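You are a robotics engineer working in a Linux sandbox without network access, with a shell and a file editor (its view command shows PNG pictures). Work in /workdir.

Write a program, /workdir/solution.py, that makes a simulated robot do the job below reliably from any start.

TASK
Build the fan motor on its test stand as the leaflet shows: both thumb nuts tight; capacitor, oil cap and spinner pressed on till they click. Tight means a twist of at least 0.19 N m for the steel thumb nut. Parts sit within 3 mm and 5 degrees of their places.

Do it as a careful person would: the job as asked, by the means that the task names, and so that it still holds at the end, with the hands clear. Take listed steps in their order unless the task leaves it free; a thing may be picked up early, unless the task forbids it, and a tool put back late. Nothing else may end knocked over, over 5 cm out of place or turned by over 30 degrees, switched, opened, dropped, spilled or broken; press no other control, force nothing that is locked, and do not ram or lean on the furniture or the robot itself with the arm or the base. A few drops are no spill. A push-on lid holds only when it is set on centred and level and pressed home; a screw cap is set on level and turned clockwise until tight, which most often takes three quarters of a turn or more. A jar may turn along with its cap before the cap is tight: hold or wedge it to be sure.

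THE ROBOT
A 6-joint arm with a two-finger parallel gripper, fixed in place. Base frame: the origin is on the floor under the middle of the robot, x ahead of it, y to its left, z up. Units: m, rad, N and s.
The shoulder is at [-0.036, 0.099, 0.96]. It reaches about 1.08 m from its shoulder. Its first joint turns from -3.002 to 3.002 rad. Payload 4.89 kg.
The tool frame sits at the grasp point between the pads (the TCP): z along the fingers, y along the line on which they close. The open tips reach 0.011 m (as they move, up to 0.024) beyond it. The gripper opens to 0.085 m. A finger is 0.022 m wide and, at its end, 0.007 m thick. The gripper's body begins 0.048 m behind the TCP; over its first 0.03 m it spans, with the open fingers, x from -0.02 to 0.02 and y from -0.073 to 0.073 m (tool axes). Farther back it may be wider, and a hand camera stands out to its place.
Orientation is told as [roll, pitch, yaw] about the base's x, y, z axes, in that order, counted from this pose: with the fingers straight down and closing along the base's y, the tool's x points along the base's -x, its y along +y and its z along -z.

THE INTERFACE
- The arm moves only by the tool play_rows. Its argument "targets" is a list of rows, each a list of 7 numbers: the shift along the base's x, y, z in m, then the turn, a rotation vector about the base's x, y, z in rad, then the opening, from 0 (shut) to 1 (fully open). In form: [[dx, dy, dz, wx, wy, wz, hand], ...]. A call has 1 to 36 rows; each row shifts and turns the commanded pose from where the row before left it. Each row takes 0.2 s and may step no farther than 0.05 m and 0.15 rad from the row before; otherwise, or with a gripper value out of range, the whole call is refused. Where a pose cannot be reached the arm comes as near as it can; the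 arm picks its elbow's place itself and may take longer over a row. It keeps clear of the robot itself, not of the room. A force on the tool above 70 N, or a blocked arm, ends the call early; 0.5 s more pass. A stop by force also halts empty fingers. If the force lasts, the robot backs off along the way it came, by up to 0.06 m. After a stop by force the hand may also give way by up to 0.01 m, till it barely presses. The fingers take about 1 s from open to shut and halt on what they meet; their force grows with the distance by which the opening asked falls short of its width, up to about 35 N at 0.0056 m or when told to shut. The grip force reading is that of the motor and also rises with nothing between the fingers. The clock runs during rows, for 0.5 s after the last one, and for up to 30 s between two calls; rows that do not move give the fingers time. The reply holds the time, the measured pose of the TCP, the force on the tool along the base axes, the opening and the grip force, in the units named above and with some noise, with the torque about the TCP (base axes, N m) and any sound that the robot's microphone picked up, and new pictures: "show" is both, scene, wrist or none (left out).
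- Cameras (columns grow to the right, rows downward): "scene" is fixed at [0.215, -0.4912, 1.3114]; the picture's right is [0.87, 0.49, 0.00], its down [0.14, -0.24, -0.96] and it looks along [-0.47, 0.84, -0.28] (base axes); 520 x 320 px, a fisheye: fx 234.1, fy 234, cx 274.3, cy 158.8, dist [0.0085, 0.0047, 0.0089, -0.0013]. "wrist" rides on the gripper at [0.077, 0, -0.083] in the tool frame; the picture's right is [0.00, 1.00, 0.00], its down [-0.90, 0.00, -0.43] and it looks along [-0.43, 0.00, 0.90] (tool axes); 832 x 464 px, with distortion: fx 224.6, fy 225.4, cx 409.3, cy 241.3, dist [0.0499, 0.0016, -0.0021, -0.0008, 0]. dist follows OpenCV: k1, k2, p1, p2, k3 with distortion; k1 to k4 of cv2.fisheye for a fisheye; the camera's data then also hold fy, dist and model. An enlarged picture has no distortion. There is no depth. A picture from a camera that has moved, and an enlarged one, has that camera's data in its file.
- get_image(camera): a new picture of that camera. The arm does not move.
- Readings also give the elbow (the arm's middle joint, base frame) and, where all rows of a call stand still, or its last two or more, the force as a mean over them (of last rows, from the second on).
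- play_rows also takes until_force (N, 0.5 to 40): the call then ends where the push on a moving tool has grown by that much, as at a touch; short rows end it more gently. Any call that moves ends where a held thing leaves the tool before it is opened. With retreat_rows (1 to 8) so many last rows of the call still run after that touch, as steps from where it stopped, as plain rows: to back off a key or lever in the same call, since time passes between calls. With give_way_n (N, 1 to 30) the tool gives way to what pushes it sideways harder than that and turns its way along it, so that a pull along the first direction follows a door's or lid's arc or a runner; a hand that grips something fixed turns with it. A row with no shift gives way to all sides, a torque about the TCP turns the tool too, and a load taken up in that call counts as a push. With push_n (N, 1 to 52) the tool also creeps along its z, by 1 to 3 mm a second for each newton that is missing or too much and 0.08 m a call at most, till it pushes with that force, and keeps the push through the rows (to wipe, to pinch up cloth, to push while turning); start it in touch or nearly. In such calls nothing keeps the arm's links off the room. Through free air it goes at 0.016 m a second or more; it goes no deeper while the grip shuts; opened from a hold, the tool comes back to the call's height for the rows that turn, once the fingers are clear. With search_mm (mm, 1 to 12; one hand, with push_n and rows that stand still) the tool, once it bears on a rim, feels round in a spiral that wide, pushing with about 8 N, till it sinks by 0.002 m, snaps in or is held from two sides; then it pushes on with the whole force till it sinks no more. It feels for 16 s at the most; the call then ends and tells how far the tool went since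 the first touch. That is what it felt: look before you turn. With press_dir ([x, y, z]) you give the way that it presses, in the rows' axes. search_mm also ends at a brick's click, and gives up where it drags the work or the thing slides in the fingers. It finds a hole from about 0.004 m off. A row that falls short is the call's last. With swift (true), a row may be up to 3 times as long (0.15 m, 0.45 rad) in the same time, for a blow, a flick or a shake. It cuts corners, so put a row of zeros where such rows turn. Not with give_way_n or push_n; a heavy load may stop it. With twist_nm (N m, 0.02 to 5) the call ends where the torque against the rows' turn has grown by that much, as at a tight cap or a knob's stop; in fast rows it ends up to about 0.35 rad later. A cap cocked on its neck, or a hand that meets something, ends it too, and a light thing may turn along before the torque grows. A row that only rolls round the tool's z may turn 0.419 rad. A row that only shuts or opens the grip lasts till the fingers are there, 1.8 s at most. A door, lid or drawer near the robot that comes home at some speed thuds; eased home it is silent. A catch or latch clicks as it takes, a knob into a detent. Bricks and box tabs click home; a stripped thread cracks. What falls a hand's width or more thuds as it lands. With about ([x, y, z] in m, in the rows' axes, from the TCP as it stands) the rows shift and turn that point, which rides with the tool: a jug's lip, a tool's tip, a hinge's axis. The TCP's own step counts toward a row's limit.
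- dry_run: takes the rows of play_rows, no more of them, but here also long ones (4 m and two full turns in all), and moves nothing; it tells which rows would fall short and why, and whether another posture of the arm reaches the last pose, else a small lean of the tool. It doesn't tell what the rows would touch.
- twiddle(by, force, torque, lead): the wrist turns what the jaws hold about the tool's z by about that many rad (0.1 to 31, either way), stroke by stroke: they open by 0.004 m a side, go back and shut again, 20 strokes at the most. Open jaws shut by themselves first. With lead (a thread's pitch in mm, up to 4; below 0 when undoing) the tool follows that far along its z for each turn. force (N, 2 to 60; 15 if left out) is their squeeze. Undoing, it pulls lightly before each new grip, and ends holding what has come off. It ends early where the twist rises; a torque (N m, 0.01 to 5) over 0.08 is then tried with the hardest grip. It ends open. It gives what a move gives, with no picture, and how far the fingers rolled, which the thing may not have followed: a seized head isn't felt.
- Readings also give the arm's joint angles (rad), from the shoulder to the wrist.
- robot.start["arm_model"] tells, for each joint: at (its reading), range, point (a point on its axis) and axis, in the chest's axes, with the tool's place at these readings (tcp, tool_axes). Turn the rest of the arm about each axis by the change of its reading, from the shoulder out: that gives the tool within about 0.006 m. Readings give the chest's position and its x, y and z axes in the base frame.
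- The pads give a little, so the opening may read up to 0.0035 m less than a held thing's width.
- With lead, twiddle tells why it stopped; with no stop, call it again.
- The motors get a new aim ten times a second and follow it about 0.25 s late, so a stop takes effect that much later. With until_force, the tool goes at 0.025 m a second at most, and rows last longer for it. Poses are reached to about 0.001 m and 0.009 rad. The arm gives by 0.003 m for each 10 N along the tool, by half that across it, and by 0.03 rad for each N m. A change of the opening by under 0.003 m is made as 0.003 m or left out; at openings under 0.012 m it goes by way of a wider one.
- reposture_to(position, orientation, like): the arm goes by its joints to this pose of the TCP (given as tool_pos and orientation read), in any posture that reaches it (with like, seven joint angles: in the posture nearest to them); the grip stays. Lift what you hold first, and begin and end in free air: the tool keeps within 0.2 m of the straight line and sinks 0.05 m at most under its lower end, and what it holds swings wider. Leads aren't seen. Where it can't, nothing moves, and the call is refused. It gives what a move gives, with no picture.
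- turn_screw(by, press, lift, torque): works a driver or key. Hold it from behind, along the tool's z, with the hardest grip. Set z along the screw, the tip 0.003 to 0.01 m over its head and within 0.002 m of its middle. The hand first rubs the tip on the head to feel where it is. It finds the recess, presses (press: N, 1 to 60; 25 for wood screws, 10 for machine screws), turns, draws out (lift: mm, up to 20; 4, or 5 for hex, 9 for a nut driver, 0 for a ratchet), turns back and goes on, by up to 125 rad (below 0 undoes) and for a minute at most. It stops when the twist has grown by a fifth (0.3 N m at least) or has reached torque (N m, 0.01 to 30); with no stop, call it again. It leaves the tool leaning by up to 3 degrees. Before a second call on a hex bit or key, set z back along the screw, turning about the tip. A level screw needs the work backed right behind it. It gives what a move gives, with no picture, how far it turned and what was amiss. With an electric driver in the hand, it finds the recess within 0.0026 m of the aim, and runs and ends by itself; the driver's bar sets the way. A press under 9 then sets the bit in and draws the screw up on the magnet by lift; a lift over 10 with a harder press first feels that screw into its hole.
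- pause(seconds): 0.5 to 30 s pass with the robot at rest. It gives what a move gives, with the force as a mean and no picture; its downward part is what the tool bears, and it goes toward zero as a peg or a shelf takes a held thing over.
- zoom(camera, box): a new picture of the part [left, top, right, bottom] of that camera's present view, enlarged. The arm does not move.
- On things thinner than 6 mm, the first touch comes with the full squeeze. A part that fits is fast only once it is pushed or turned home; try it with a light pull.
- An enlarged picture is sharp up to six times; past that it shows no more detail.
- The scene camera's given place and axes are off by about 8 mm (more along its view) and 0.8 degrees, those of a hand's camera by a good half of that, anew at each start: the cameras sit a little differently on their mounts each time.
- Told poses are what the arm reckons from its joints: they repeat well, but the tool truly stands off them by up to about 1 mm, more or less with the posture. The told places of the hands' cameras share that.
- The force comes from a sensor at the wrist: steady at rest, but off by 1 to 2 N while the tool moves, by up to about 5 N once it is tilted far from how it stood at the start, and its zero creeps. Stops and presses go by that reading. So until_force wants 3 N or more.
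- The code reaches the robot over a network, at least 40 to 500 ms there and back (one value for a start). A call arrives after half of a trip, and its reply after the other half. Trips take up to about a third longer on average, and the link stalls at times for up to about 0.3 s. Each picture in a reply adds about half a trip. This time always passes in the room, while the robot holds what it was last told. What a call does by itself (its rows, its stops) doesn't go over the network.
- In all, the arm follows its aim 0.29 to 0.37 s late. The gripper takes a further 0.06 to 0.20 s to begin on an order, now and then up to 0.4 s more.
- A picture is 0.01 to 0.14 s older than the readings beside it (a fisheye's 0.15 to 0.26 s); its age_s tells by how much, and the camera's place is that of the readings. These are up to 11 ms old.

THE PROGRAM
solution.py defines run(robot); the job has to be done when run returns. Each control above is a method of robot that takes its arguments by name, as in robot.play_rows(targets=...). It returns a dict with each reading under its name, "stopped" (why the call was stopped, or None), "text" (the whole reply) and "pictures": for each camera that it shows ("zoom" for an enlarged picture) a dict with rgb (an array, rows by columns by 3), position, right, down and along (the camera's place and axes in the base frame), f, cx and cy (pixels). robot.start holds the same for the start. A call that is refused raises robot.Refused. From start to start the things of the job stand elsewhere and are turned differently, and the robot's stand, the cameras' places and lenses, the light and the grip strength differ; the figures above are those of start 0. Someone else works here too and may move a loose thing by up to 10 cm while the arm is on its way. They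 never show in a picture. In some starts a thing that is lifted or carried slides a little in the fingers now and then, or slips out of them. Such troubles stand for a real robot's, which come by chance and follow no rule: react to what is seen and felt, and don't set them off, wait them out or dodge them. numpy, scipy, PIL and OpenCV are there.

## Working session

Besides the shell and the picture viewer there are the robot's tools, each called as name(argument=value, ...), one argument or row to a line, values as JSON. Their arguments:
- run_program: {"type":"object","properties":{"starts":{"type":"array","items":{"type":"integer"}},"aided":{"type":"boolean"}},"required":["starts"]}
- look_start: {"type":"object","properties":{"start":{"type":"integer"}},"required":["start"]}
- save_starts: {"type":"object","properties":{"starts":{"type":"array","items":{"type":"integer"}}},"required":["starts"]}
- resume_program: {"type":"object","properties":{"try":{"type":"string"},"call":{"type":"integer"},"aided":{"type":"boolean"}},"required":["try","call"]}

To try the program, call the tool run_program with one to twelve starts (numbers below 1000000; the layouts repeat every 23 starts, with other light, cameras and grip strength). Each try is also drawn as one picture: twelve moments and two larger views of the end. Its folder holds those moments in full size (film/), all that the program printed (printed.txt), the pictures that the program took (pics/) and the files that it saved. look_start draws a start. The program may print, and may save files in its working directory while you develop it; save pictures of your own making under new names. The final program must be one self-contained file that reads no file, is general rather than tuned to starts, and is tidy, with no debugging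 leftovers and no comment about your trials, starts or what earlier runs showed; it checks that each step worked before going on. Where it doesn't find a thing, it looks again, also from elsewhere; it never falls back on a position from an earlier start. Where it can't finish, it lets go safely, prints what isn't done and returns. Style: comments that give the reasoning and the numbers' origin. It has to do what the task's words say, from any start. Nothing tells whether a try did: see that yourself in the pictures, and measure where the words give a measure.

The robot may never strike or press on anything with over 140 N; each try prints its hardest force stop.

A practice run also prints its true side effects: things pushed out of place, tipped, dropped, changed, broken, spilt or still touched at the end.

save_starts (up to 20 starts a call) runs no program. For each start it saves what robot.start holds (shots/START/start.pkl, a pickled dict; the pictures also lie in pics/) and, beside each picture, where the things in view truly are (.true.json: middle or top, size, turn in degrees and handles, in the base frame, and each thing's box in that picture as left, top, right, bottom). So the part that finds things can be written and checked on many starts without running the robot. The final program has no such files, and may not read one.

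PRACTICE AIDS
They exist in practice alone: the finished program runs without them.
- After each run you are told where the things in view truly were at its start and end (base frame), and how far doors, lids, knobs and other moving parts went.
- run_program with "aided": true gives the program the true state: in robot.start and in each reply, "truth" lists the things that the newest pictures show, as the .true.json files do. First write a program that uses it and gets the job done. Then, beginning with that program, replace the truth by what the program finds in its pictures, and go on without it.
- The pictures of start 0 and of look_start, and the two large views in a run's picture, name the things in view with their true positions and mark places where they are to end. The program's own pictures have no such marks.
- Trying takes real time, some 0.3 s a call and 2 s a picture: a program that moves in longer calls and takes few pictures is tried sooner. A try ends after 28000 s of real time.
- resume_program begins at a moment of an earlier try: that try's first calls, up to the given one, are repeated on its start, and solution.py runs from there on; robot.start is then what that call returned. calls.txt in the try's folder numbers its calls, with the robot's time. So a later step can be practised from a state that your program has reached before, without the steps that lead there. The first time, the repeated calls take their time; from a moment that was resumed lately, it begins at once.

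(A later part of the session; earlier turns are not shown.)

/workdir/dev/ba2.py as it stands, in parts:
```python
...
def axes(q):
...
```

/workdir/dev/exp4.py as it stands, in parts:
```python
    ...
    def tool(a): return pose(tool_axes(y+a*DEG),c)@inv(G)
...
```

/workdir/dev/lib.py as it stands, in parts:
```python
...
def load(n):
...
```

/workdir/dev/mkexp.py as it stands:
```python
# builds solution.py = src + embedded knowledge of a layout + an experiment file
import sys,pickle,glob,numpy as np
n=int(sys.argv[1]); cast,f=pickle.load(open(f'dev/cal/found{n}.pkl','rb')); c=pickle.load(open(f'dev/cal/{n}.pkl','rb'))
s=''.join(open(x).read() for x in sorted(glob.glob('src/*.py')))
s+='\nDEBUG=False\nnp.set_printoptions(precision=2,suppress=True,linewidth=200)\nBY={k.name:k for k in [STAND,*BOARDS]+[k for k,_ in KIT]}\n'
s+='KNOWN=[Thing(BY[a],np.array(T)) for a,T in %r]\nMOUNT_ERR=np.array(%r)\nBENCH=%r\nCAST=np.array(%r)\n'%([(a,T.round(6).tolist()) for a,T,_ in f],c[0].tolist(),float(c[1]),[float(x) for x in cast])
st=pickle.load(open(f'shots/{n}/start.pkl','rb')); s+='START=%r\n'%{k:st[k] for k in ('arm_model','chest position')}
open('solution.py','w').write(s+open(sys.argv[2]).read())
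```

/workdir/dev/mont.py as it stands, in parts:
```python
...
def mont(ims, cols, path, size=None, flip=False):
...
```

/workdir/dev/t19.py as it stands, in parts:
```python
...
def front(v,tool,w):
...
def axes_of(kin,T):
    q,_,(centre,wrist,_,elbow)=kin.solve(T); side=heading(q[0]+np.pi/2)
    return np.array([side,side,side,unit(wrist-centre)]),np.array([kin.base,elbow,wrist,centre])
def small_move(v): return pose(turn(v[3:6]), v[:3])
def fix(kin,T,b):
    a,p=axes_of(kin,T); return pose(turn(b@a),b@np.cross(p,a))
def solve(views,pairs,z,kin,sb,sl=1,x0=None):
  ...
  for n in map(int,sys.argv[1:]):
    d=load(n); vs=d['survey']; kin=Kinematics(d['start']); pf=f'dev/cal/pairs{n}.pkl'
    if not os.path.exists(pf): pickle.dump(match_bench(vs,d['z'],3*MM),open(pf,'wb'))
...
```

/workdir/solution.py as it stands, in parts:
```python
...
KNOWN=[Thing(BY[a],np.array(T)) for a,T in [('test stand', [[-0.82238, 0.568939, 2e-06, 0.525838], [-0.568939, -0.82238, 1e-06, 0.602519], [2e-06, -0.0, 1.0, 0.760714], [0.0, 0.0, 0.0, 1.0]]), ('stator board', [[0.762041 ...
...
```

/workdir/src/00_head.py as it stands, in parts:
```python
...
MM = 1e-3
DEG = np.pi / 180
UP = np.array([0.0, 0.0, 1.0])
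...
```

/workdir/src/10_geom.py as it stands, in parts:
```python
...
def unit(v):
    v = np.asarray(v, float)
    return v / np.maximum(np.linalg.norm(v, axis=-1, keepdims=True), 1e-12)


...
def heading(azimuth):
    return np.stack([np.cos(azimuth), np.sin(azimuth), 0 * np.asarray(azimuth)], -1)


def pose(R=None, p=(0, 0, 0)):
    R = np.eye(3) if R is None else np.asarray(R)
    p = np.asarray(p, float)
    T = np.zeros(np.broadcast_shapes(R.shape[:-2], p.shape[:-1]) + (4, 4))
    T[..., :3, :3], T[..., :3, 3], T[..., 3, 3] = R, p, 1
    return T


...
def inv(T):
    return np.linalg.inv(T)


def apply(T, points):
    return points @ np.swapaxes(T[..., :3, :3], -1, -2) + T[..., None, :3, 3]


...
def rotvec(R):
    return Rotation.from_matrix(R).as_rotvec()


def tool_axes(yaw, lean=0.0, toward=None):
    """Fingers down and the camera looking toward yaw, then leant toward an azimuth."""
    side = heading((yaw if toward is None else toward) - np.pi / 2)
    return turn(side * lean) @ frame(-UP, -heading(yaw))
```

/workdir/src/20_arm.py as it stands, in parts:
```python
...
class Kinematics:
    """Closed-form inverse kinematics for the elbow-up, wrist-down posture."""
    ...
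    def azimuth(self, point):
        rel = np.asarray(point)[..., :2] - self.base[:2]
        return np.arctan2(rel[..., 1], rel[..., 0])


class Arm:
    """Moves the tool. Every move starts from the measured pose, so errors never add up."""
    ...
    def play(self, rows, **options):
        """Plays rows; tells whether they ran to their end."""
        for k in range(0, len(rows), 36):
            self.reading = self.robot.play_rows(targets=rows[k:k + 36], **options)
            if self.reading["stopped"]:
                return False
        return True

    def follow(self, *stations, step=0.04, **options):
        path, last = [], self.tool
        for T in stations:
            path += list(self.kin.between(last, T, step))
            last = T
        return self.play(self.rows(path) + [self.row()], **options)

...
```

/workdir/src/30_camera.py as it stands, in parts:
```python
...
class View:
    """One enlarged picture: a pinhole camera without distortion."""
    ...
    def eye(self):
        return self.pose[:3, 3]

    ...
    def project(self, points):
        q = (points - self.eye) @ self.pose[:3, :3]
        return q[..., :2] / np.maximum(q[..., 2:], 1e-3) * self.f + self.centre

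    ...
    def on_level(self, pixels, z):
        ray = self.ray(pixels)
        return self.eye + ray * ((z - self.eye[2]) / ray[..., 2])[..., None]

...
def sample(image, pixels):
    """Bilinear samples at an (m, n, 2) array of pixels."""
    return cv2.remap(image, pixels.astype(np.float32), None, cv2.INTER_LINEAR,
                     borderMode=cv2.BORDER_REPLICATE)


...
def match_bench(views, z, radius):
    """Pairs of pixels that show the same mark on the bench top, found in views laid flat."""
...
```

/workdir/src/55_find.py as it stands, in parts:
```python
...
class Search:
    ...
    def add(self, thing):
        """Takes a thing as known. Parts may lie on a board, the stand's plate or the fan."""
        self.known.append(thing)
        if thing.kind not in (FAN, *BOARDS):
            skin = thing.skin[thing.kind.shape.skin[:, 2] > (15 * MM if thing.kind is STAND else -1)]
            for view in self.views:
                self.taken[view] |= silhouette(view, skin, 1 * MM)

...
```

```bash
cd /workdir && export OMP_NUM_THREADS=1 OPENBLAS_NUM_THREADS=1; cat > dev/t20.py <<'E'
from t19 import *
def lens_terms(f):
    x,y=f[...,0],f[...,1]; o=0*x; r2=x*x+y*y
    return np.stack([np.stack(t,-1) for t in ((x,o),(o,y),(o+1,o),(o,o+1),(x*r2,y*r2),(y,o))],-2)
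def solve2(views,pairs,z,kin,sl,x0):
    N=17; x=np.zeros(N+6*len(views)); x[6]=z; x[:6]=x0
    slack=np.r_[[8*MM]*3,[.015]*3,.05,[.002]*4,sl,([.15*MM]*3+[.0004]*3)*len(views)]
    def landing(k,pixels):
        view=views[k]; flat=(pixels-view.centre)/view.f; L=lens_terms(flat); flat=flat+x[11:17]@L; pixels=flat*view.f+view.centre
        points,ray=view.on_level(pixels,x[6]),view.ray(pixels); slope=ray[:,:2]/ray[:,2:]; axes=view.pose[:3,:3].T; a,p=axes_of(kin,view.tool); depth=(points-view.eye)@axes[2]
        moves=np.concatenate([np.broadcast_to(axes,(len(ray),3,3)),np.cross(axes,(points-view.eye)[:,None]),np.cross(a,points[:,None]-p),L@axes[:2]*depth[:,None,None]],1)
        m=np.swapaxes(moves[...,:2]-moves[...,2:]*slope[:,None],1,2); J=np.zeros((len(ray),2,len(x)))
        J[...,:6]=m[...,:6]; J[...,7:N]=m[...,6:]; J[...,6],J[...,N+6*k:N+6+6*k]=slope,m[...,:6]
        return points[:,:2],J
    for tol in (3,2,1,.7,.4,.25,.2,.2):
        for k,view in enumerate(views): view.pose=fix(kin,view.tool,x[7:11])@view.told@small_move(x)@small_move(x[N+6*k:])
        H,g=np.diag(slack**-2.),-(x-z*(np.arange(len(x))==6))/slack**2; ms=[]
        for i,j,here,there in pairs:
            (a,Ja),(b,Jb)=landing(i,here),landing(j,there); miss=np.linalg.norm(a-b,axis=1)/(tol*MM); ms+=list(miss*tol)
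            w=np.repeat(1/(1+miss**2)**2,2)/(1.5*tol*MM)**2; J=(Ja-Jb).reshape(-1,len(x)); H+=(J.T*w)@J; g+=(J.T*w)@(b-a).ravel()
        x+=np.linalg.solve(H,g)
    return x,np.sqrt(np.diag(np.linalg.inv(H))),np.percentile(ms,30)
for n in map(int,sys.argv[1:]):
    d=load(n); vs=d['survey']; kin=Kinematics(d['start']); pairs=pickle.load(open(f'dev/cal/pairs{n}.pkl','rb')); l=[l for l in d['log'] if l['tag']=='fingers'][0]
    for sl in ([1e-6]*6,[.02]*6):
        x,sd,r=solve2(vs,pairs,d['z'],kin,sl,np.r_[d['mount'][:3,3],rotvec(d['mount'][:3,:3])]); pv=x[17:].reshape(-1,6)
        v=View(l['pic'],l['tool'],small_move(x)); v.centre=v.centre-x[13:15]*v.f
        print(n,'m',(x[:6]*1e3).round(1),'z%.1f'%(x[6]*1e3),'lens',(x[11:17]*1e3).round(1),(sd[11:17]*1e3).round(1),'r%.3f'%r,'fing',np.round(front(v,l['tool'],85.2),2))
E
python3 dev/t20.py 0 1 4 & python3 dev/t20.py 7 8 20; wait
```

```text
0 m [-3.7  2.  -1.1  4.7 -9.2  4.9] z760.1 lens [ 0. -0.  0.  0.  0.  0.] [0. 0. 0. 0. 0. 0.] r0.123 fing [-0.25 -0.1 ]
0 m [-4.   1.5 -0.4  5.6 -9.5  4.7] z760.1 lens [ 1.3  0.3  1.1  1.9  0.3 -0.3] [0.8 0.8 0.5 0.9 0.4 0.3] r0.121 fing [-0.4 -4.1]
1 m [-2.9  2.3 -4.4  4.3  3.6  4.2] z760.3 lens [ 0. -0.  0.  0. -0.  0.] [0. 0. 0. 0. 0. 0.] r0.159 fing [ 1.3 -4.3]
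1 m [-3.4  2.1 -4.9  4.1  3.5  4.1] z760.5 lens [-1.6 -2.3  1.3  0.3 -0.1 -0.7] [1.2 1.2 0.7 1.3 0.6 0.5] r0.153 fing [ 1.  -4.2]
4 m [-3.8  4.4 -6.3 -3.9 -2.7  2.9] z760.0 lens [ 0. -0.  0.  0. -0.  0.] [0. 0. 0. 0. 0. 0.] r0.154 fing [-1.  -3.6]
4 m [-4.2  4.3 -6.8 -3.9 -2.8  2.6] z760.2 lens [-1.2 -2.1  1.3  0.4 -0.4 -0.5] [1.2 1.2 0.8 1.5 0.7 0.6] r0.154 fing [-1.2 -3.6]
7 m [ -2.5   1.9 -11.4   0.7  -2.1   8. ] z760.5 lens [ 0. -0.  0. -0. -0.  0.] [0. 0. 0. 0. 0. 0.] r0.071 fing [ 1.  -4.4]
7 m [ -2.8   2.  -11.9   0.   -2.3   7.8] z760.6 lens [-0.9 -1.1  1.  -0.7 -0.1 -0.3] [0.7 0.6 0.4 0.8 0.3 0.3] r0.070 fing [ 0.85 -4.5 ]
8 m [ 4.4 -3.2  2.5  0.1 -0.7  0.3] z760.3 lens [ 0. -0.  0. -0. -0.  0.] [0. 0. 0. 0. 0. 0.] r0.096 fing [-0.8 -2.6]
8 m [ 4.3 -3.1  2.4 -0.4 -0.8  0.2] z760.4 lens [-0.3 -0.4  0.5 -0.4  0.2  0.1] [0.7 0.7 0.5 0.8 0.4 0.3] r0.096 fing [-0.85 -2.6 ]
20 m [ -1.8   0.3   0.8 -11.4  -1.3   4. ] z759.4 lens [ 0. -0.  0. -0. -0.  0.] [0. 0. 0. 0. 0. 0.] r0.161 fing [ 1.25 -0.2 ]
20 m [ -1.8   0.1   0.5 -11.5  -1.3   3.9] z759.7 lens [-0.8 -1.6  0.1  0.4  0.1  0.1] [1.  0.9 0.6 1.1 0.6 0.4] r0.158 fing [ 1.25 -0.1 ]
```

```bash
cd /workdir && cat > dev/exp6.py <<'E'
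import pickle
LOG=[]
def snap(arm,tag,c=(416,320),mag=2.8):
    h=np.array([416,232])/mag; c=np.clip(c,h,np.array([832,464])-h)
    z=arm.robot.zoom(camera='wrist',box=[float(v) for v in (*(c-h),*(c+h))])
    LOG.append(dict(tag=tag,pic=z['pictures']['zoom'],tool=arm.tool,width=arm.width,q=arm.reading['joint angles']))
def run(robot):
    arm=Arm(robot); kin=arm.kin; P=KNOWN[0].pose[:3,3]; az=kin.azimuth(P); P=P+.14*heading(az)
    for h,row in ((.26,205),(.15,245),(.05,310)):
        arm.follow(pose(tool_axes(az+45*DEG),P+max(h,.15)*UP)); arm.follow(pose(tool_axes(az+45*DEG),P+h*UP))
        for k in range(3):
            if k: arm.play([arm.row((0,0,0),arm.tool[:3,2]*22.5*DEG)]*2+[arm.row()]*2)
            snap(arm,'h%d'%(h*1000),(409,row),2.4)
    for l in LOG: l['pic']=dict(l['pic'],rgb=cv2.imencode('.png',l['pic']['rgb'])[1].tobytes())
    pickle.dump(dict(log=LOG),open('log.pkl','wb'))
E
python3 dev/mkexp.py 0 dev/exp6.py
cat > dev/t21.py <<'E'
from t19 import *
c=pickle.load(open('dev/cal/0.pkl','rb')); d=pickle.load(open(sys.argv[1]+'/log.pkl','rb'))['log']; vs=[]
for l in d:
    l['pic']['rgb']=cv2.imdecode(np.frombuffer(l['pic']['rgb'],np.uint8),1); vs.append(View(l['pic'],l['tool'],c[0])); print(l['tag'],l['q'],(l['tool'][:3,3]*1e3).round(1))
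for i,j,a,b in match_bench(vs,c[1],5*MM):
    A,B=vs[i].on_level(a,c[1]),vs[j].on_level(b,c[1]); e=np.median(A-B,0)[:2]/MM; out=''
    if i//3==j//3:
        M=(vs[i].tool[:2,:2]-vs[j].tool[:2,:2]); out=np.linalg.solve(M,e).round(2)
    print(i,j,len(a),e.round(2),(np.median(abs(A-B-np.median(A-B,0)),0)[:2]/MM).round(2),out)
E
```

```text
(no output)
```

run_program(
  starts=[0],
  aided=true,
)

```text
start 0: the program ran to its end; ended at 31 s after 21 calls; force stops 0; side effects: none; picture: runs/017_start0/film.png
truly, at the start (base frame, m): motor test stand middle [0.527, 0.601, 0.812], turned -145.0 degrees; rubber mount middle [0.34, 0.737, 0.776], turned 136.0 degrees; rubber mount middle [0.421, 0.739, 0.776], turned -68.0 degrees; red rear bracket middle [0.449, 0.682, 0.777], turned 49.0 degrees; sleeve bearing middle [0.375, 0.724, 0.776], turned 66.0 degrees; felt ring middle [0.272, 0.819, 0.778], turned -40.0 degrees; sleeve bearing middle [0.395, 0.766, 0.776], turned 77.0 degrees; felt ring middle [0.318, 0.78, 0.778], turned -40.0 degrees; wound stator middle [0.451, 0.798, 0.785], turned -40.0 degrees; cage rotor middle [0.689, 0.514, 0.833], turned 150.0 degrees; yellow spacer middle [0.666, 0.636, 0.765], turned -127.0 degrees; silver front bracket middle [0.343, 0.863, 0.782], turned -40.0 degrees; teal fan blade middle [0.818, 0.371, 0.783], turned 90.0 degrees; steel thumb nut middle [0.582, 0.378, 0.778], turned -174.0 degrees; steel thumb nut middle [0.649, 0.478, 0.778], turned -42.0 degrees; black oil cap middle [0.665, 0.294, 0.777], turned 104.0 degrees
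truly, at the end (base frame, m): motor test stand middle [0.527, 0.601, 0.812], turned -145.0 degrees; red rear bracket middle [0.449, 0.682, 0.777], turned 49.0 degrees; wound stator middle [0.451, 0.798, 0.785], turned -40.0 degrees; cage rotor middle [0.689, 0.514, 0.833], turned 150.0 degrees; silver front bracket middle [0.343, 0.863, 0.782], turned -40.0 degrees; teal fan blade middle [0.818, 0.371, 0.783], turned 90.0 degrees; steel thumb nut middle [0.582, 0.378, 0.778], turned -174.0 degrees; steel thumb nut middle [0.649, 0.478, 0.778], turned -42.0 degrees; black oil cap middle [0.665, 0.294, 0.777], turned 104.0 degrees; cream spinner middle [0.701, 0.259, 0.779], turned -155.0 degrees; blue run capacitor middle [0.492, 0.929, 0.773], turned -131.0 degrees; leaflet middle [0.618, 0.964, 0.893], turned -41.0 degrees; stator board middle [0.363, 0.787, 0.769], turned -40.0 degrees; rotor board middle [0.742, 0.397, 0.775], turned -45.0 degrees; red motor lead middle [0.955, 0.677, 0.832]; motor on its service plate middle [0.697, 0.675, 0.463], turned -45.0 degrees
```

```bash
cd /workdir && export OMP_NUM_THREADS=1 OPENBLAS_NUM_THREADS=1; python3 dev/t21.py runs/017_start0
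```

```text
h260 [0.763, 1.173, 0.0, 0.019, 1.197, 1.569, -0.805] [ 586.8  689.3 1027.5]
h260 [0.764, 1.166, 0.0, 0.033, 1.206, 1.573, -0.017] [ 587.   689.3 1028.4]
h260 [0.763, 1.166, 0.0, 0.035, 1.208, 1.571, 0.771] [ 587.7  689.4 1027.9]
h150 [0.764, 1.264, 0.0, 0.145, 1.407, 1.574, -0.93] [611.3 713.6 910.2]
h150 [0.764, 1.271, 0.0, 0.127, 1.4, 1.574, -0.145] [611.7 713.9 910.4]
h150 [0.764, 1.286, 0.0, 0.096, 1.379, 1.574, 0.639] [611.6 713.7 910.9]
h50 [0.764, 1.244, 0.0, 0.44, 1.686, 1.578, -0.939] [611.9 713.7 810.4]
h50 [0.764, 1.248, 0.0, 0.433, 1.679, 1.574, -0.15] [611.7 713.8 810.4]
h50 [0.766, 1.244, 0.0, 0.44, 1.686, 1.58, 0.634] [611.8 713.7 810.9]
1 0 33 [ 1.03 -0.61] [1.05 0.53] [-1.55 -0.22]
2 0 29 [-0.33 -0.4 ] [0.19 0.31] [-0.04 -0.36]
2 1 34 [ 0.13 -0.85] [0.55 0.78] [-1.09 -0.25]
3 0 27 [-0.22  0.65] [0.29 0.43] 
3 1 28 [-0.26  0.53] [0.32 0.14] 
3 2 34 [0.33 0.58] [0.26 0.11] 
4 0 38 [0.13 0.05] [0.18 0.07] 
4 1 32 [0.07 0.15] [0.17 0.13] 
4 2 32 [0.45 0.2 ] [0.11 0.13] 
4 3 41 [ 0.2  -0.45] [0.19 0.17] [-0.4 -0.5]
5 0 35 [ 0.09 -0.16] [0.1  0.14] 
5 1 43 [ 0.26 -0.18] [0.24 0.18] 
5 2 36 [ 0.55 -0.05] [0.12 0.2 ] 
5 3 38 [ 0.13 -0.58] [0.14 0.1 ] [-0.32 -0.27]
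5 4 40 [ 0.06 -0.25] [0.11 0.07] [-0.32 -0.09]
6 0 27 [0.07 0.54] [0.16 0.26] 
6 1 24 [0.09 0.65] [0.17 0.36] 
6 2 24 [0.42 0.76] [0.19 0.31] 
6 3 26 [0.14 0.13] [0.14 0.2 ] 
6 4 28 [0.02 0.55] [0.13 0.38] 
6 5 30 [-0.02  0.71] [0.14 0.26] 
7 0 21 [0.4 0.1] [0.09 0.1 ] 
7 1 28 [0.46 0.19] [0.14 0.12] 
7 2 27 [0.69 0.4 ] [0.09 0.15] 
7 3 23 [ 0.43 -0.27] [0.1  0.08] 
7 4 32 [0.37 0.14] [0.15 0.13] 
7 5 24 [0.25 0.44] [0.09 0.16] 
7 6 28 [ 0.2  -0.17] [0.13 0.08] [-0.3  -0.14]
8 0 25 [0.05 0.24] [0.11 0.1 ] 
8 1 29 [0.03 0.28] [0.13 0.1 ] 
8 2 25 [0.51 0.28] [0.08 0.13] 
8 3 34 [-0.03 -0.12] [0.09 0.06] 
8 4 26 [0.   0.17] [0.05 0.08] 
8 5 29 [-0.01  0.36] [0.1  0.07] 
8 6 25 [-0.18 -0.16] [0.1  0.15] [ 0.03 -0.16]
8 7 24 [-0.36  0.07] [0.06 0.09] [ 0.32 -0.36]
```

```bash
cd /workdir
cat > dev/exp7.py <<'E'
import pickle
def run(robot):
    arm=Arm(robot); kin=arm.kin; LOG=[]; s=robot.start['pictures']['scene']; C=np.array(s['position']); A=np.array([s['right'],s['down'],s['along']])
    P=np.array([.35,.2,1.2]); look=np.arctan2(*(P-C)[1::-1])
    for yaw,o in ((look-np.pi/2,.0852),(look,.0852),(look,.02)):
        arm.opening=o; arm.follow(pose(tool_axes(yaw),P)); q=A@(P+.09*UP-C); th=np.arctan2(np.hypot(*q[:2]),q[2]); c=unit(q[:2])*th*s['f']+[s['cx'],s['cy']]
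        z=robot.zoom(camera='scene',box=[float(v) for v in (c[0]-55,c[1]-55,c[0]+55,c[1]+55)]); LOG.append(dict(pic=z['pictures']['zoom'],tool=arm.tool))
    pickle.dump(LOG,open('log.pkl','wb'))
E
python3 dev/mkexp.py 0 dev/exp7.py
cat > dev/t22.py <<'E'
from draw import *
ims=[]
for k,l in enumerate(pickle.load(open(sys.argv[1]+'/log.pkl','rb'))):
    v=View(l['pic'],l['tool'],np.eye(4)); a,z=np.meshgrid(np.arange(-130,130,.5),np.arange(-290,50,.5))
    P=apply(l['tool'],np.stack([a*(k==0),a*(k>0),z],-1).reshape(-1,3)*MM).reshape(*a.shape,3); im=np.uint8(255*(sample(v.rgb,v.project(P))/255)**.6)
    for t in range(-120,130,20): cv2.line(im,((t+130)*2,0),((t+130)*2,680),(0,255,0) if t else (255,0,0),1) if t%40==0 else None
    for t in range(-280,50,40): cv2.line(im,(0,(t+290)*2),(520,(t+290)*2),(0,255,0) if t else (255,0,0),1)
    ims.append(im)
mont(ims,3,'pics/v.png')
E
```

```text
(no output)
```

run_program(
  starts=[0],
  aided=true,
)

```text
start 0: the program ran to its end; ended at 10 s after 6 calls; force stops 0; side effects: none; picture: runs/018_start0/film.png
truly, at the start (base frame, m): motor test stand middle [0.527, 0.601, 0.812], turned -145.0 degrees; rubber mount middle [0.34, 0.737, 0.776], turned 136.0 degrees; rubber mount middle [0.421, 0.739, 0.776], turned -68.0 degrees; red rear bracket middle [0.449, 0.682, 0.777], turned 49.0 degrees; sleeve bearing middle [0.375, 0.724, 0.776], turned 66.0 degrees; felt ring middle [0.272, 0.819, 0.778], turned -40.0 degrees; sleeve bearing middle [0.395, 0.766, 0.776], turned 77.0 degrees; felt ring middle [0.318, 0.78, 0.778], turned -40.0 degrees; wound stator middle [0.451, 0.798, 0.785], turned -40.0 degrees; cage rotor middle [0.689, 0.514, 0.833], turned 150.0 degrees; yellow spacer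 middle [0.666, 0.636, 0.765], turned -127.0 degrees; silver front bracket middle [0.343, 0.863, 0.782], turned -40.0 degrees; teal fan blade middle [0.818, 0.371, 0.783], turned 90.0 degrees; steel thumb nut middle [0.582, 0.378, 0.778], turned -174.0 degrees; steel thumb nut middle [0.649, 0.478, 0.778], turned -42.0 degrees; black oil cap middle [0.665, 0.294, 0.777], turned 104.0 degrees
truly, at the end (base frame, m): motor test stand middle [0.527, 0.601, 0.812], turned -145.0 degrees; rubber mount middle [0.421, 0.739, 0.776], turned -68.0 degrees; red rear bracket middle [0.449, 0.682, 0.777], turned 49.0 degrees; sleeve bearing middle [0.375, 0.724, 0.776], turned 66.0 degrees; sleeve bearing middle [0.395, 0.766, 0.776], turned 77.0 degrees; wound stator middle [0.451, 0.798, 0.785], turned -40.0 degrees; cage rotor middle [0.689, 0.514, 0.833], turned 150.0 degrees; silver front bracket middle [0.343, 0.863, 0.782], turned -40.0 degrees; teal fan blade middle [0.818, 0.371, 0.783], turned 90.0 degrees; steel thumb nut middle [0.582, 0.378, 0.778], turned -174.0 degrees; steel thumb nut middle [0.649, 0.478, 0.778], turned -42.0 degrees; black oil cap middle [0.665, 0.294, 0.777], turned 104.0 degrees; cream spinner middle [0.701, 0.259, 0.779], turned -155.0 degrees; blue run capacitor middle [0.492, 0.929, 0.773], turned -131.0 degrees
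```

```bash
cd /workdir && python3 dev/t22.py runs/018_start0; python3 - <<'E'
import pickle,glob
for n in (0,5,7,11):
    d=pickle.load(open(glob.glob(f'/workdir/runs/01[01]_start{n}/log.pkl')[0],'rb')); seen=set()
    for l in d['log']:
        for t in l['truth'] or []:
            if t['name'] not in seen and any(k in t['name'] for k in ('leaflet','service','lead','old','mat','block')): seen.add(t['name']); print(n,{k:v for k,v in t.items() if k!='box'})
E
```

```text
(no output)
```

View /workdir/pics/v.png

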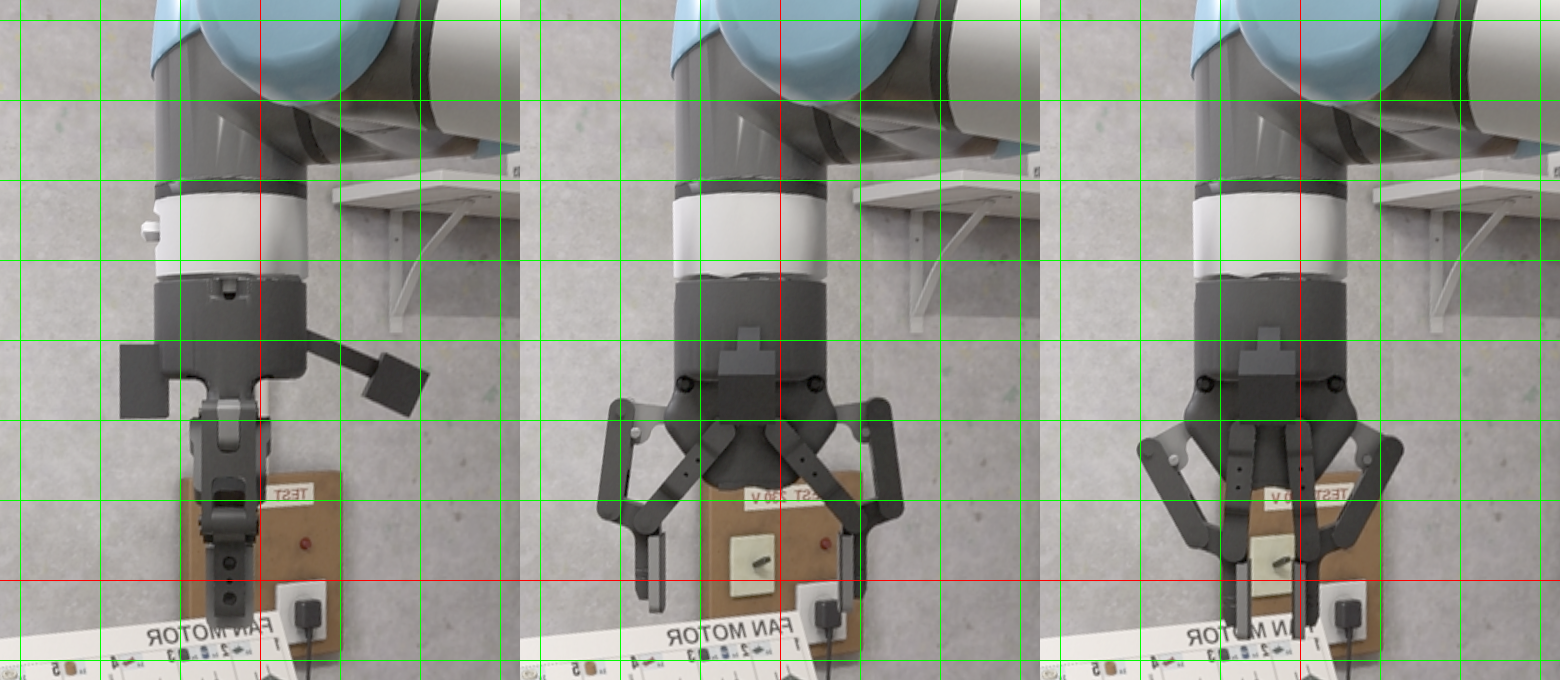

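```bash
cd /workdir && ls && wc -l src/*.py && cat build.sh
```

```text
build.sh
dev
pics
runs
shots
solution.py
src
start0
tab.py
   15 src/00_head.py
   74 src/10_geom.py
  133 src/20_arm.py
  170 src/30_camera.py
  244 src/40_shape.py
  112 src/50_parts.py
  258 src/55_find.py
 1006 total
#!/bin/bash
# usage: build.sh [extra dev files]
cd /workdir; cat src/*.py "$@" > solution.py
```

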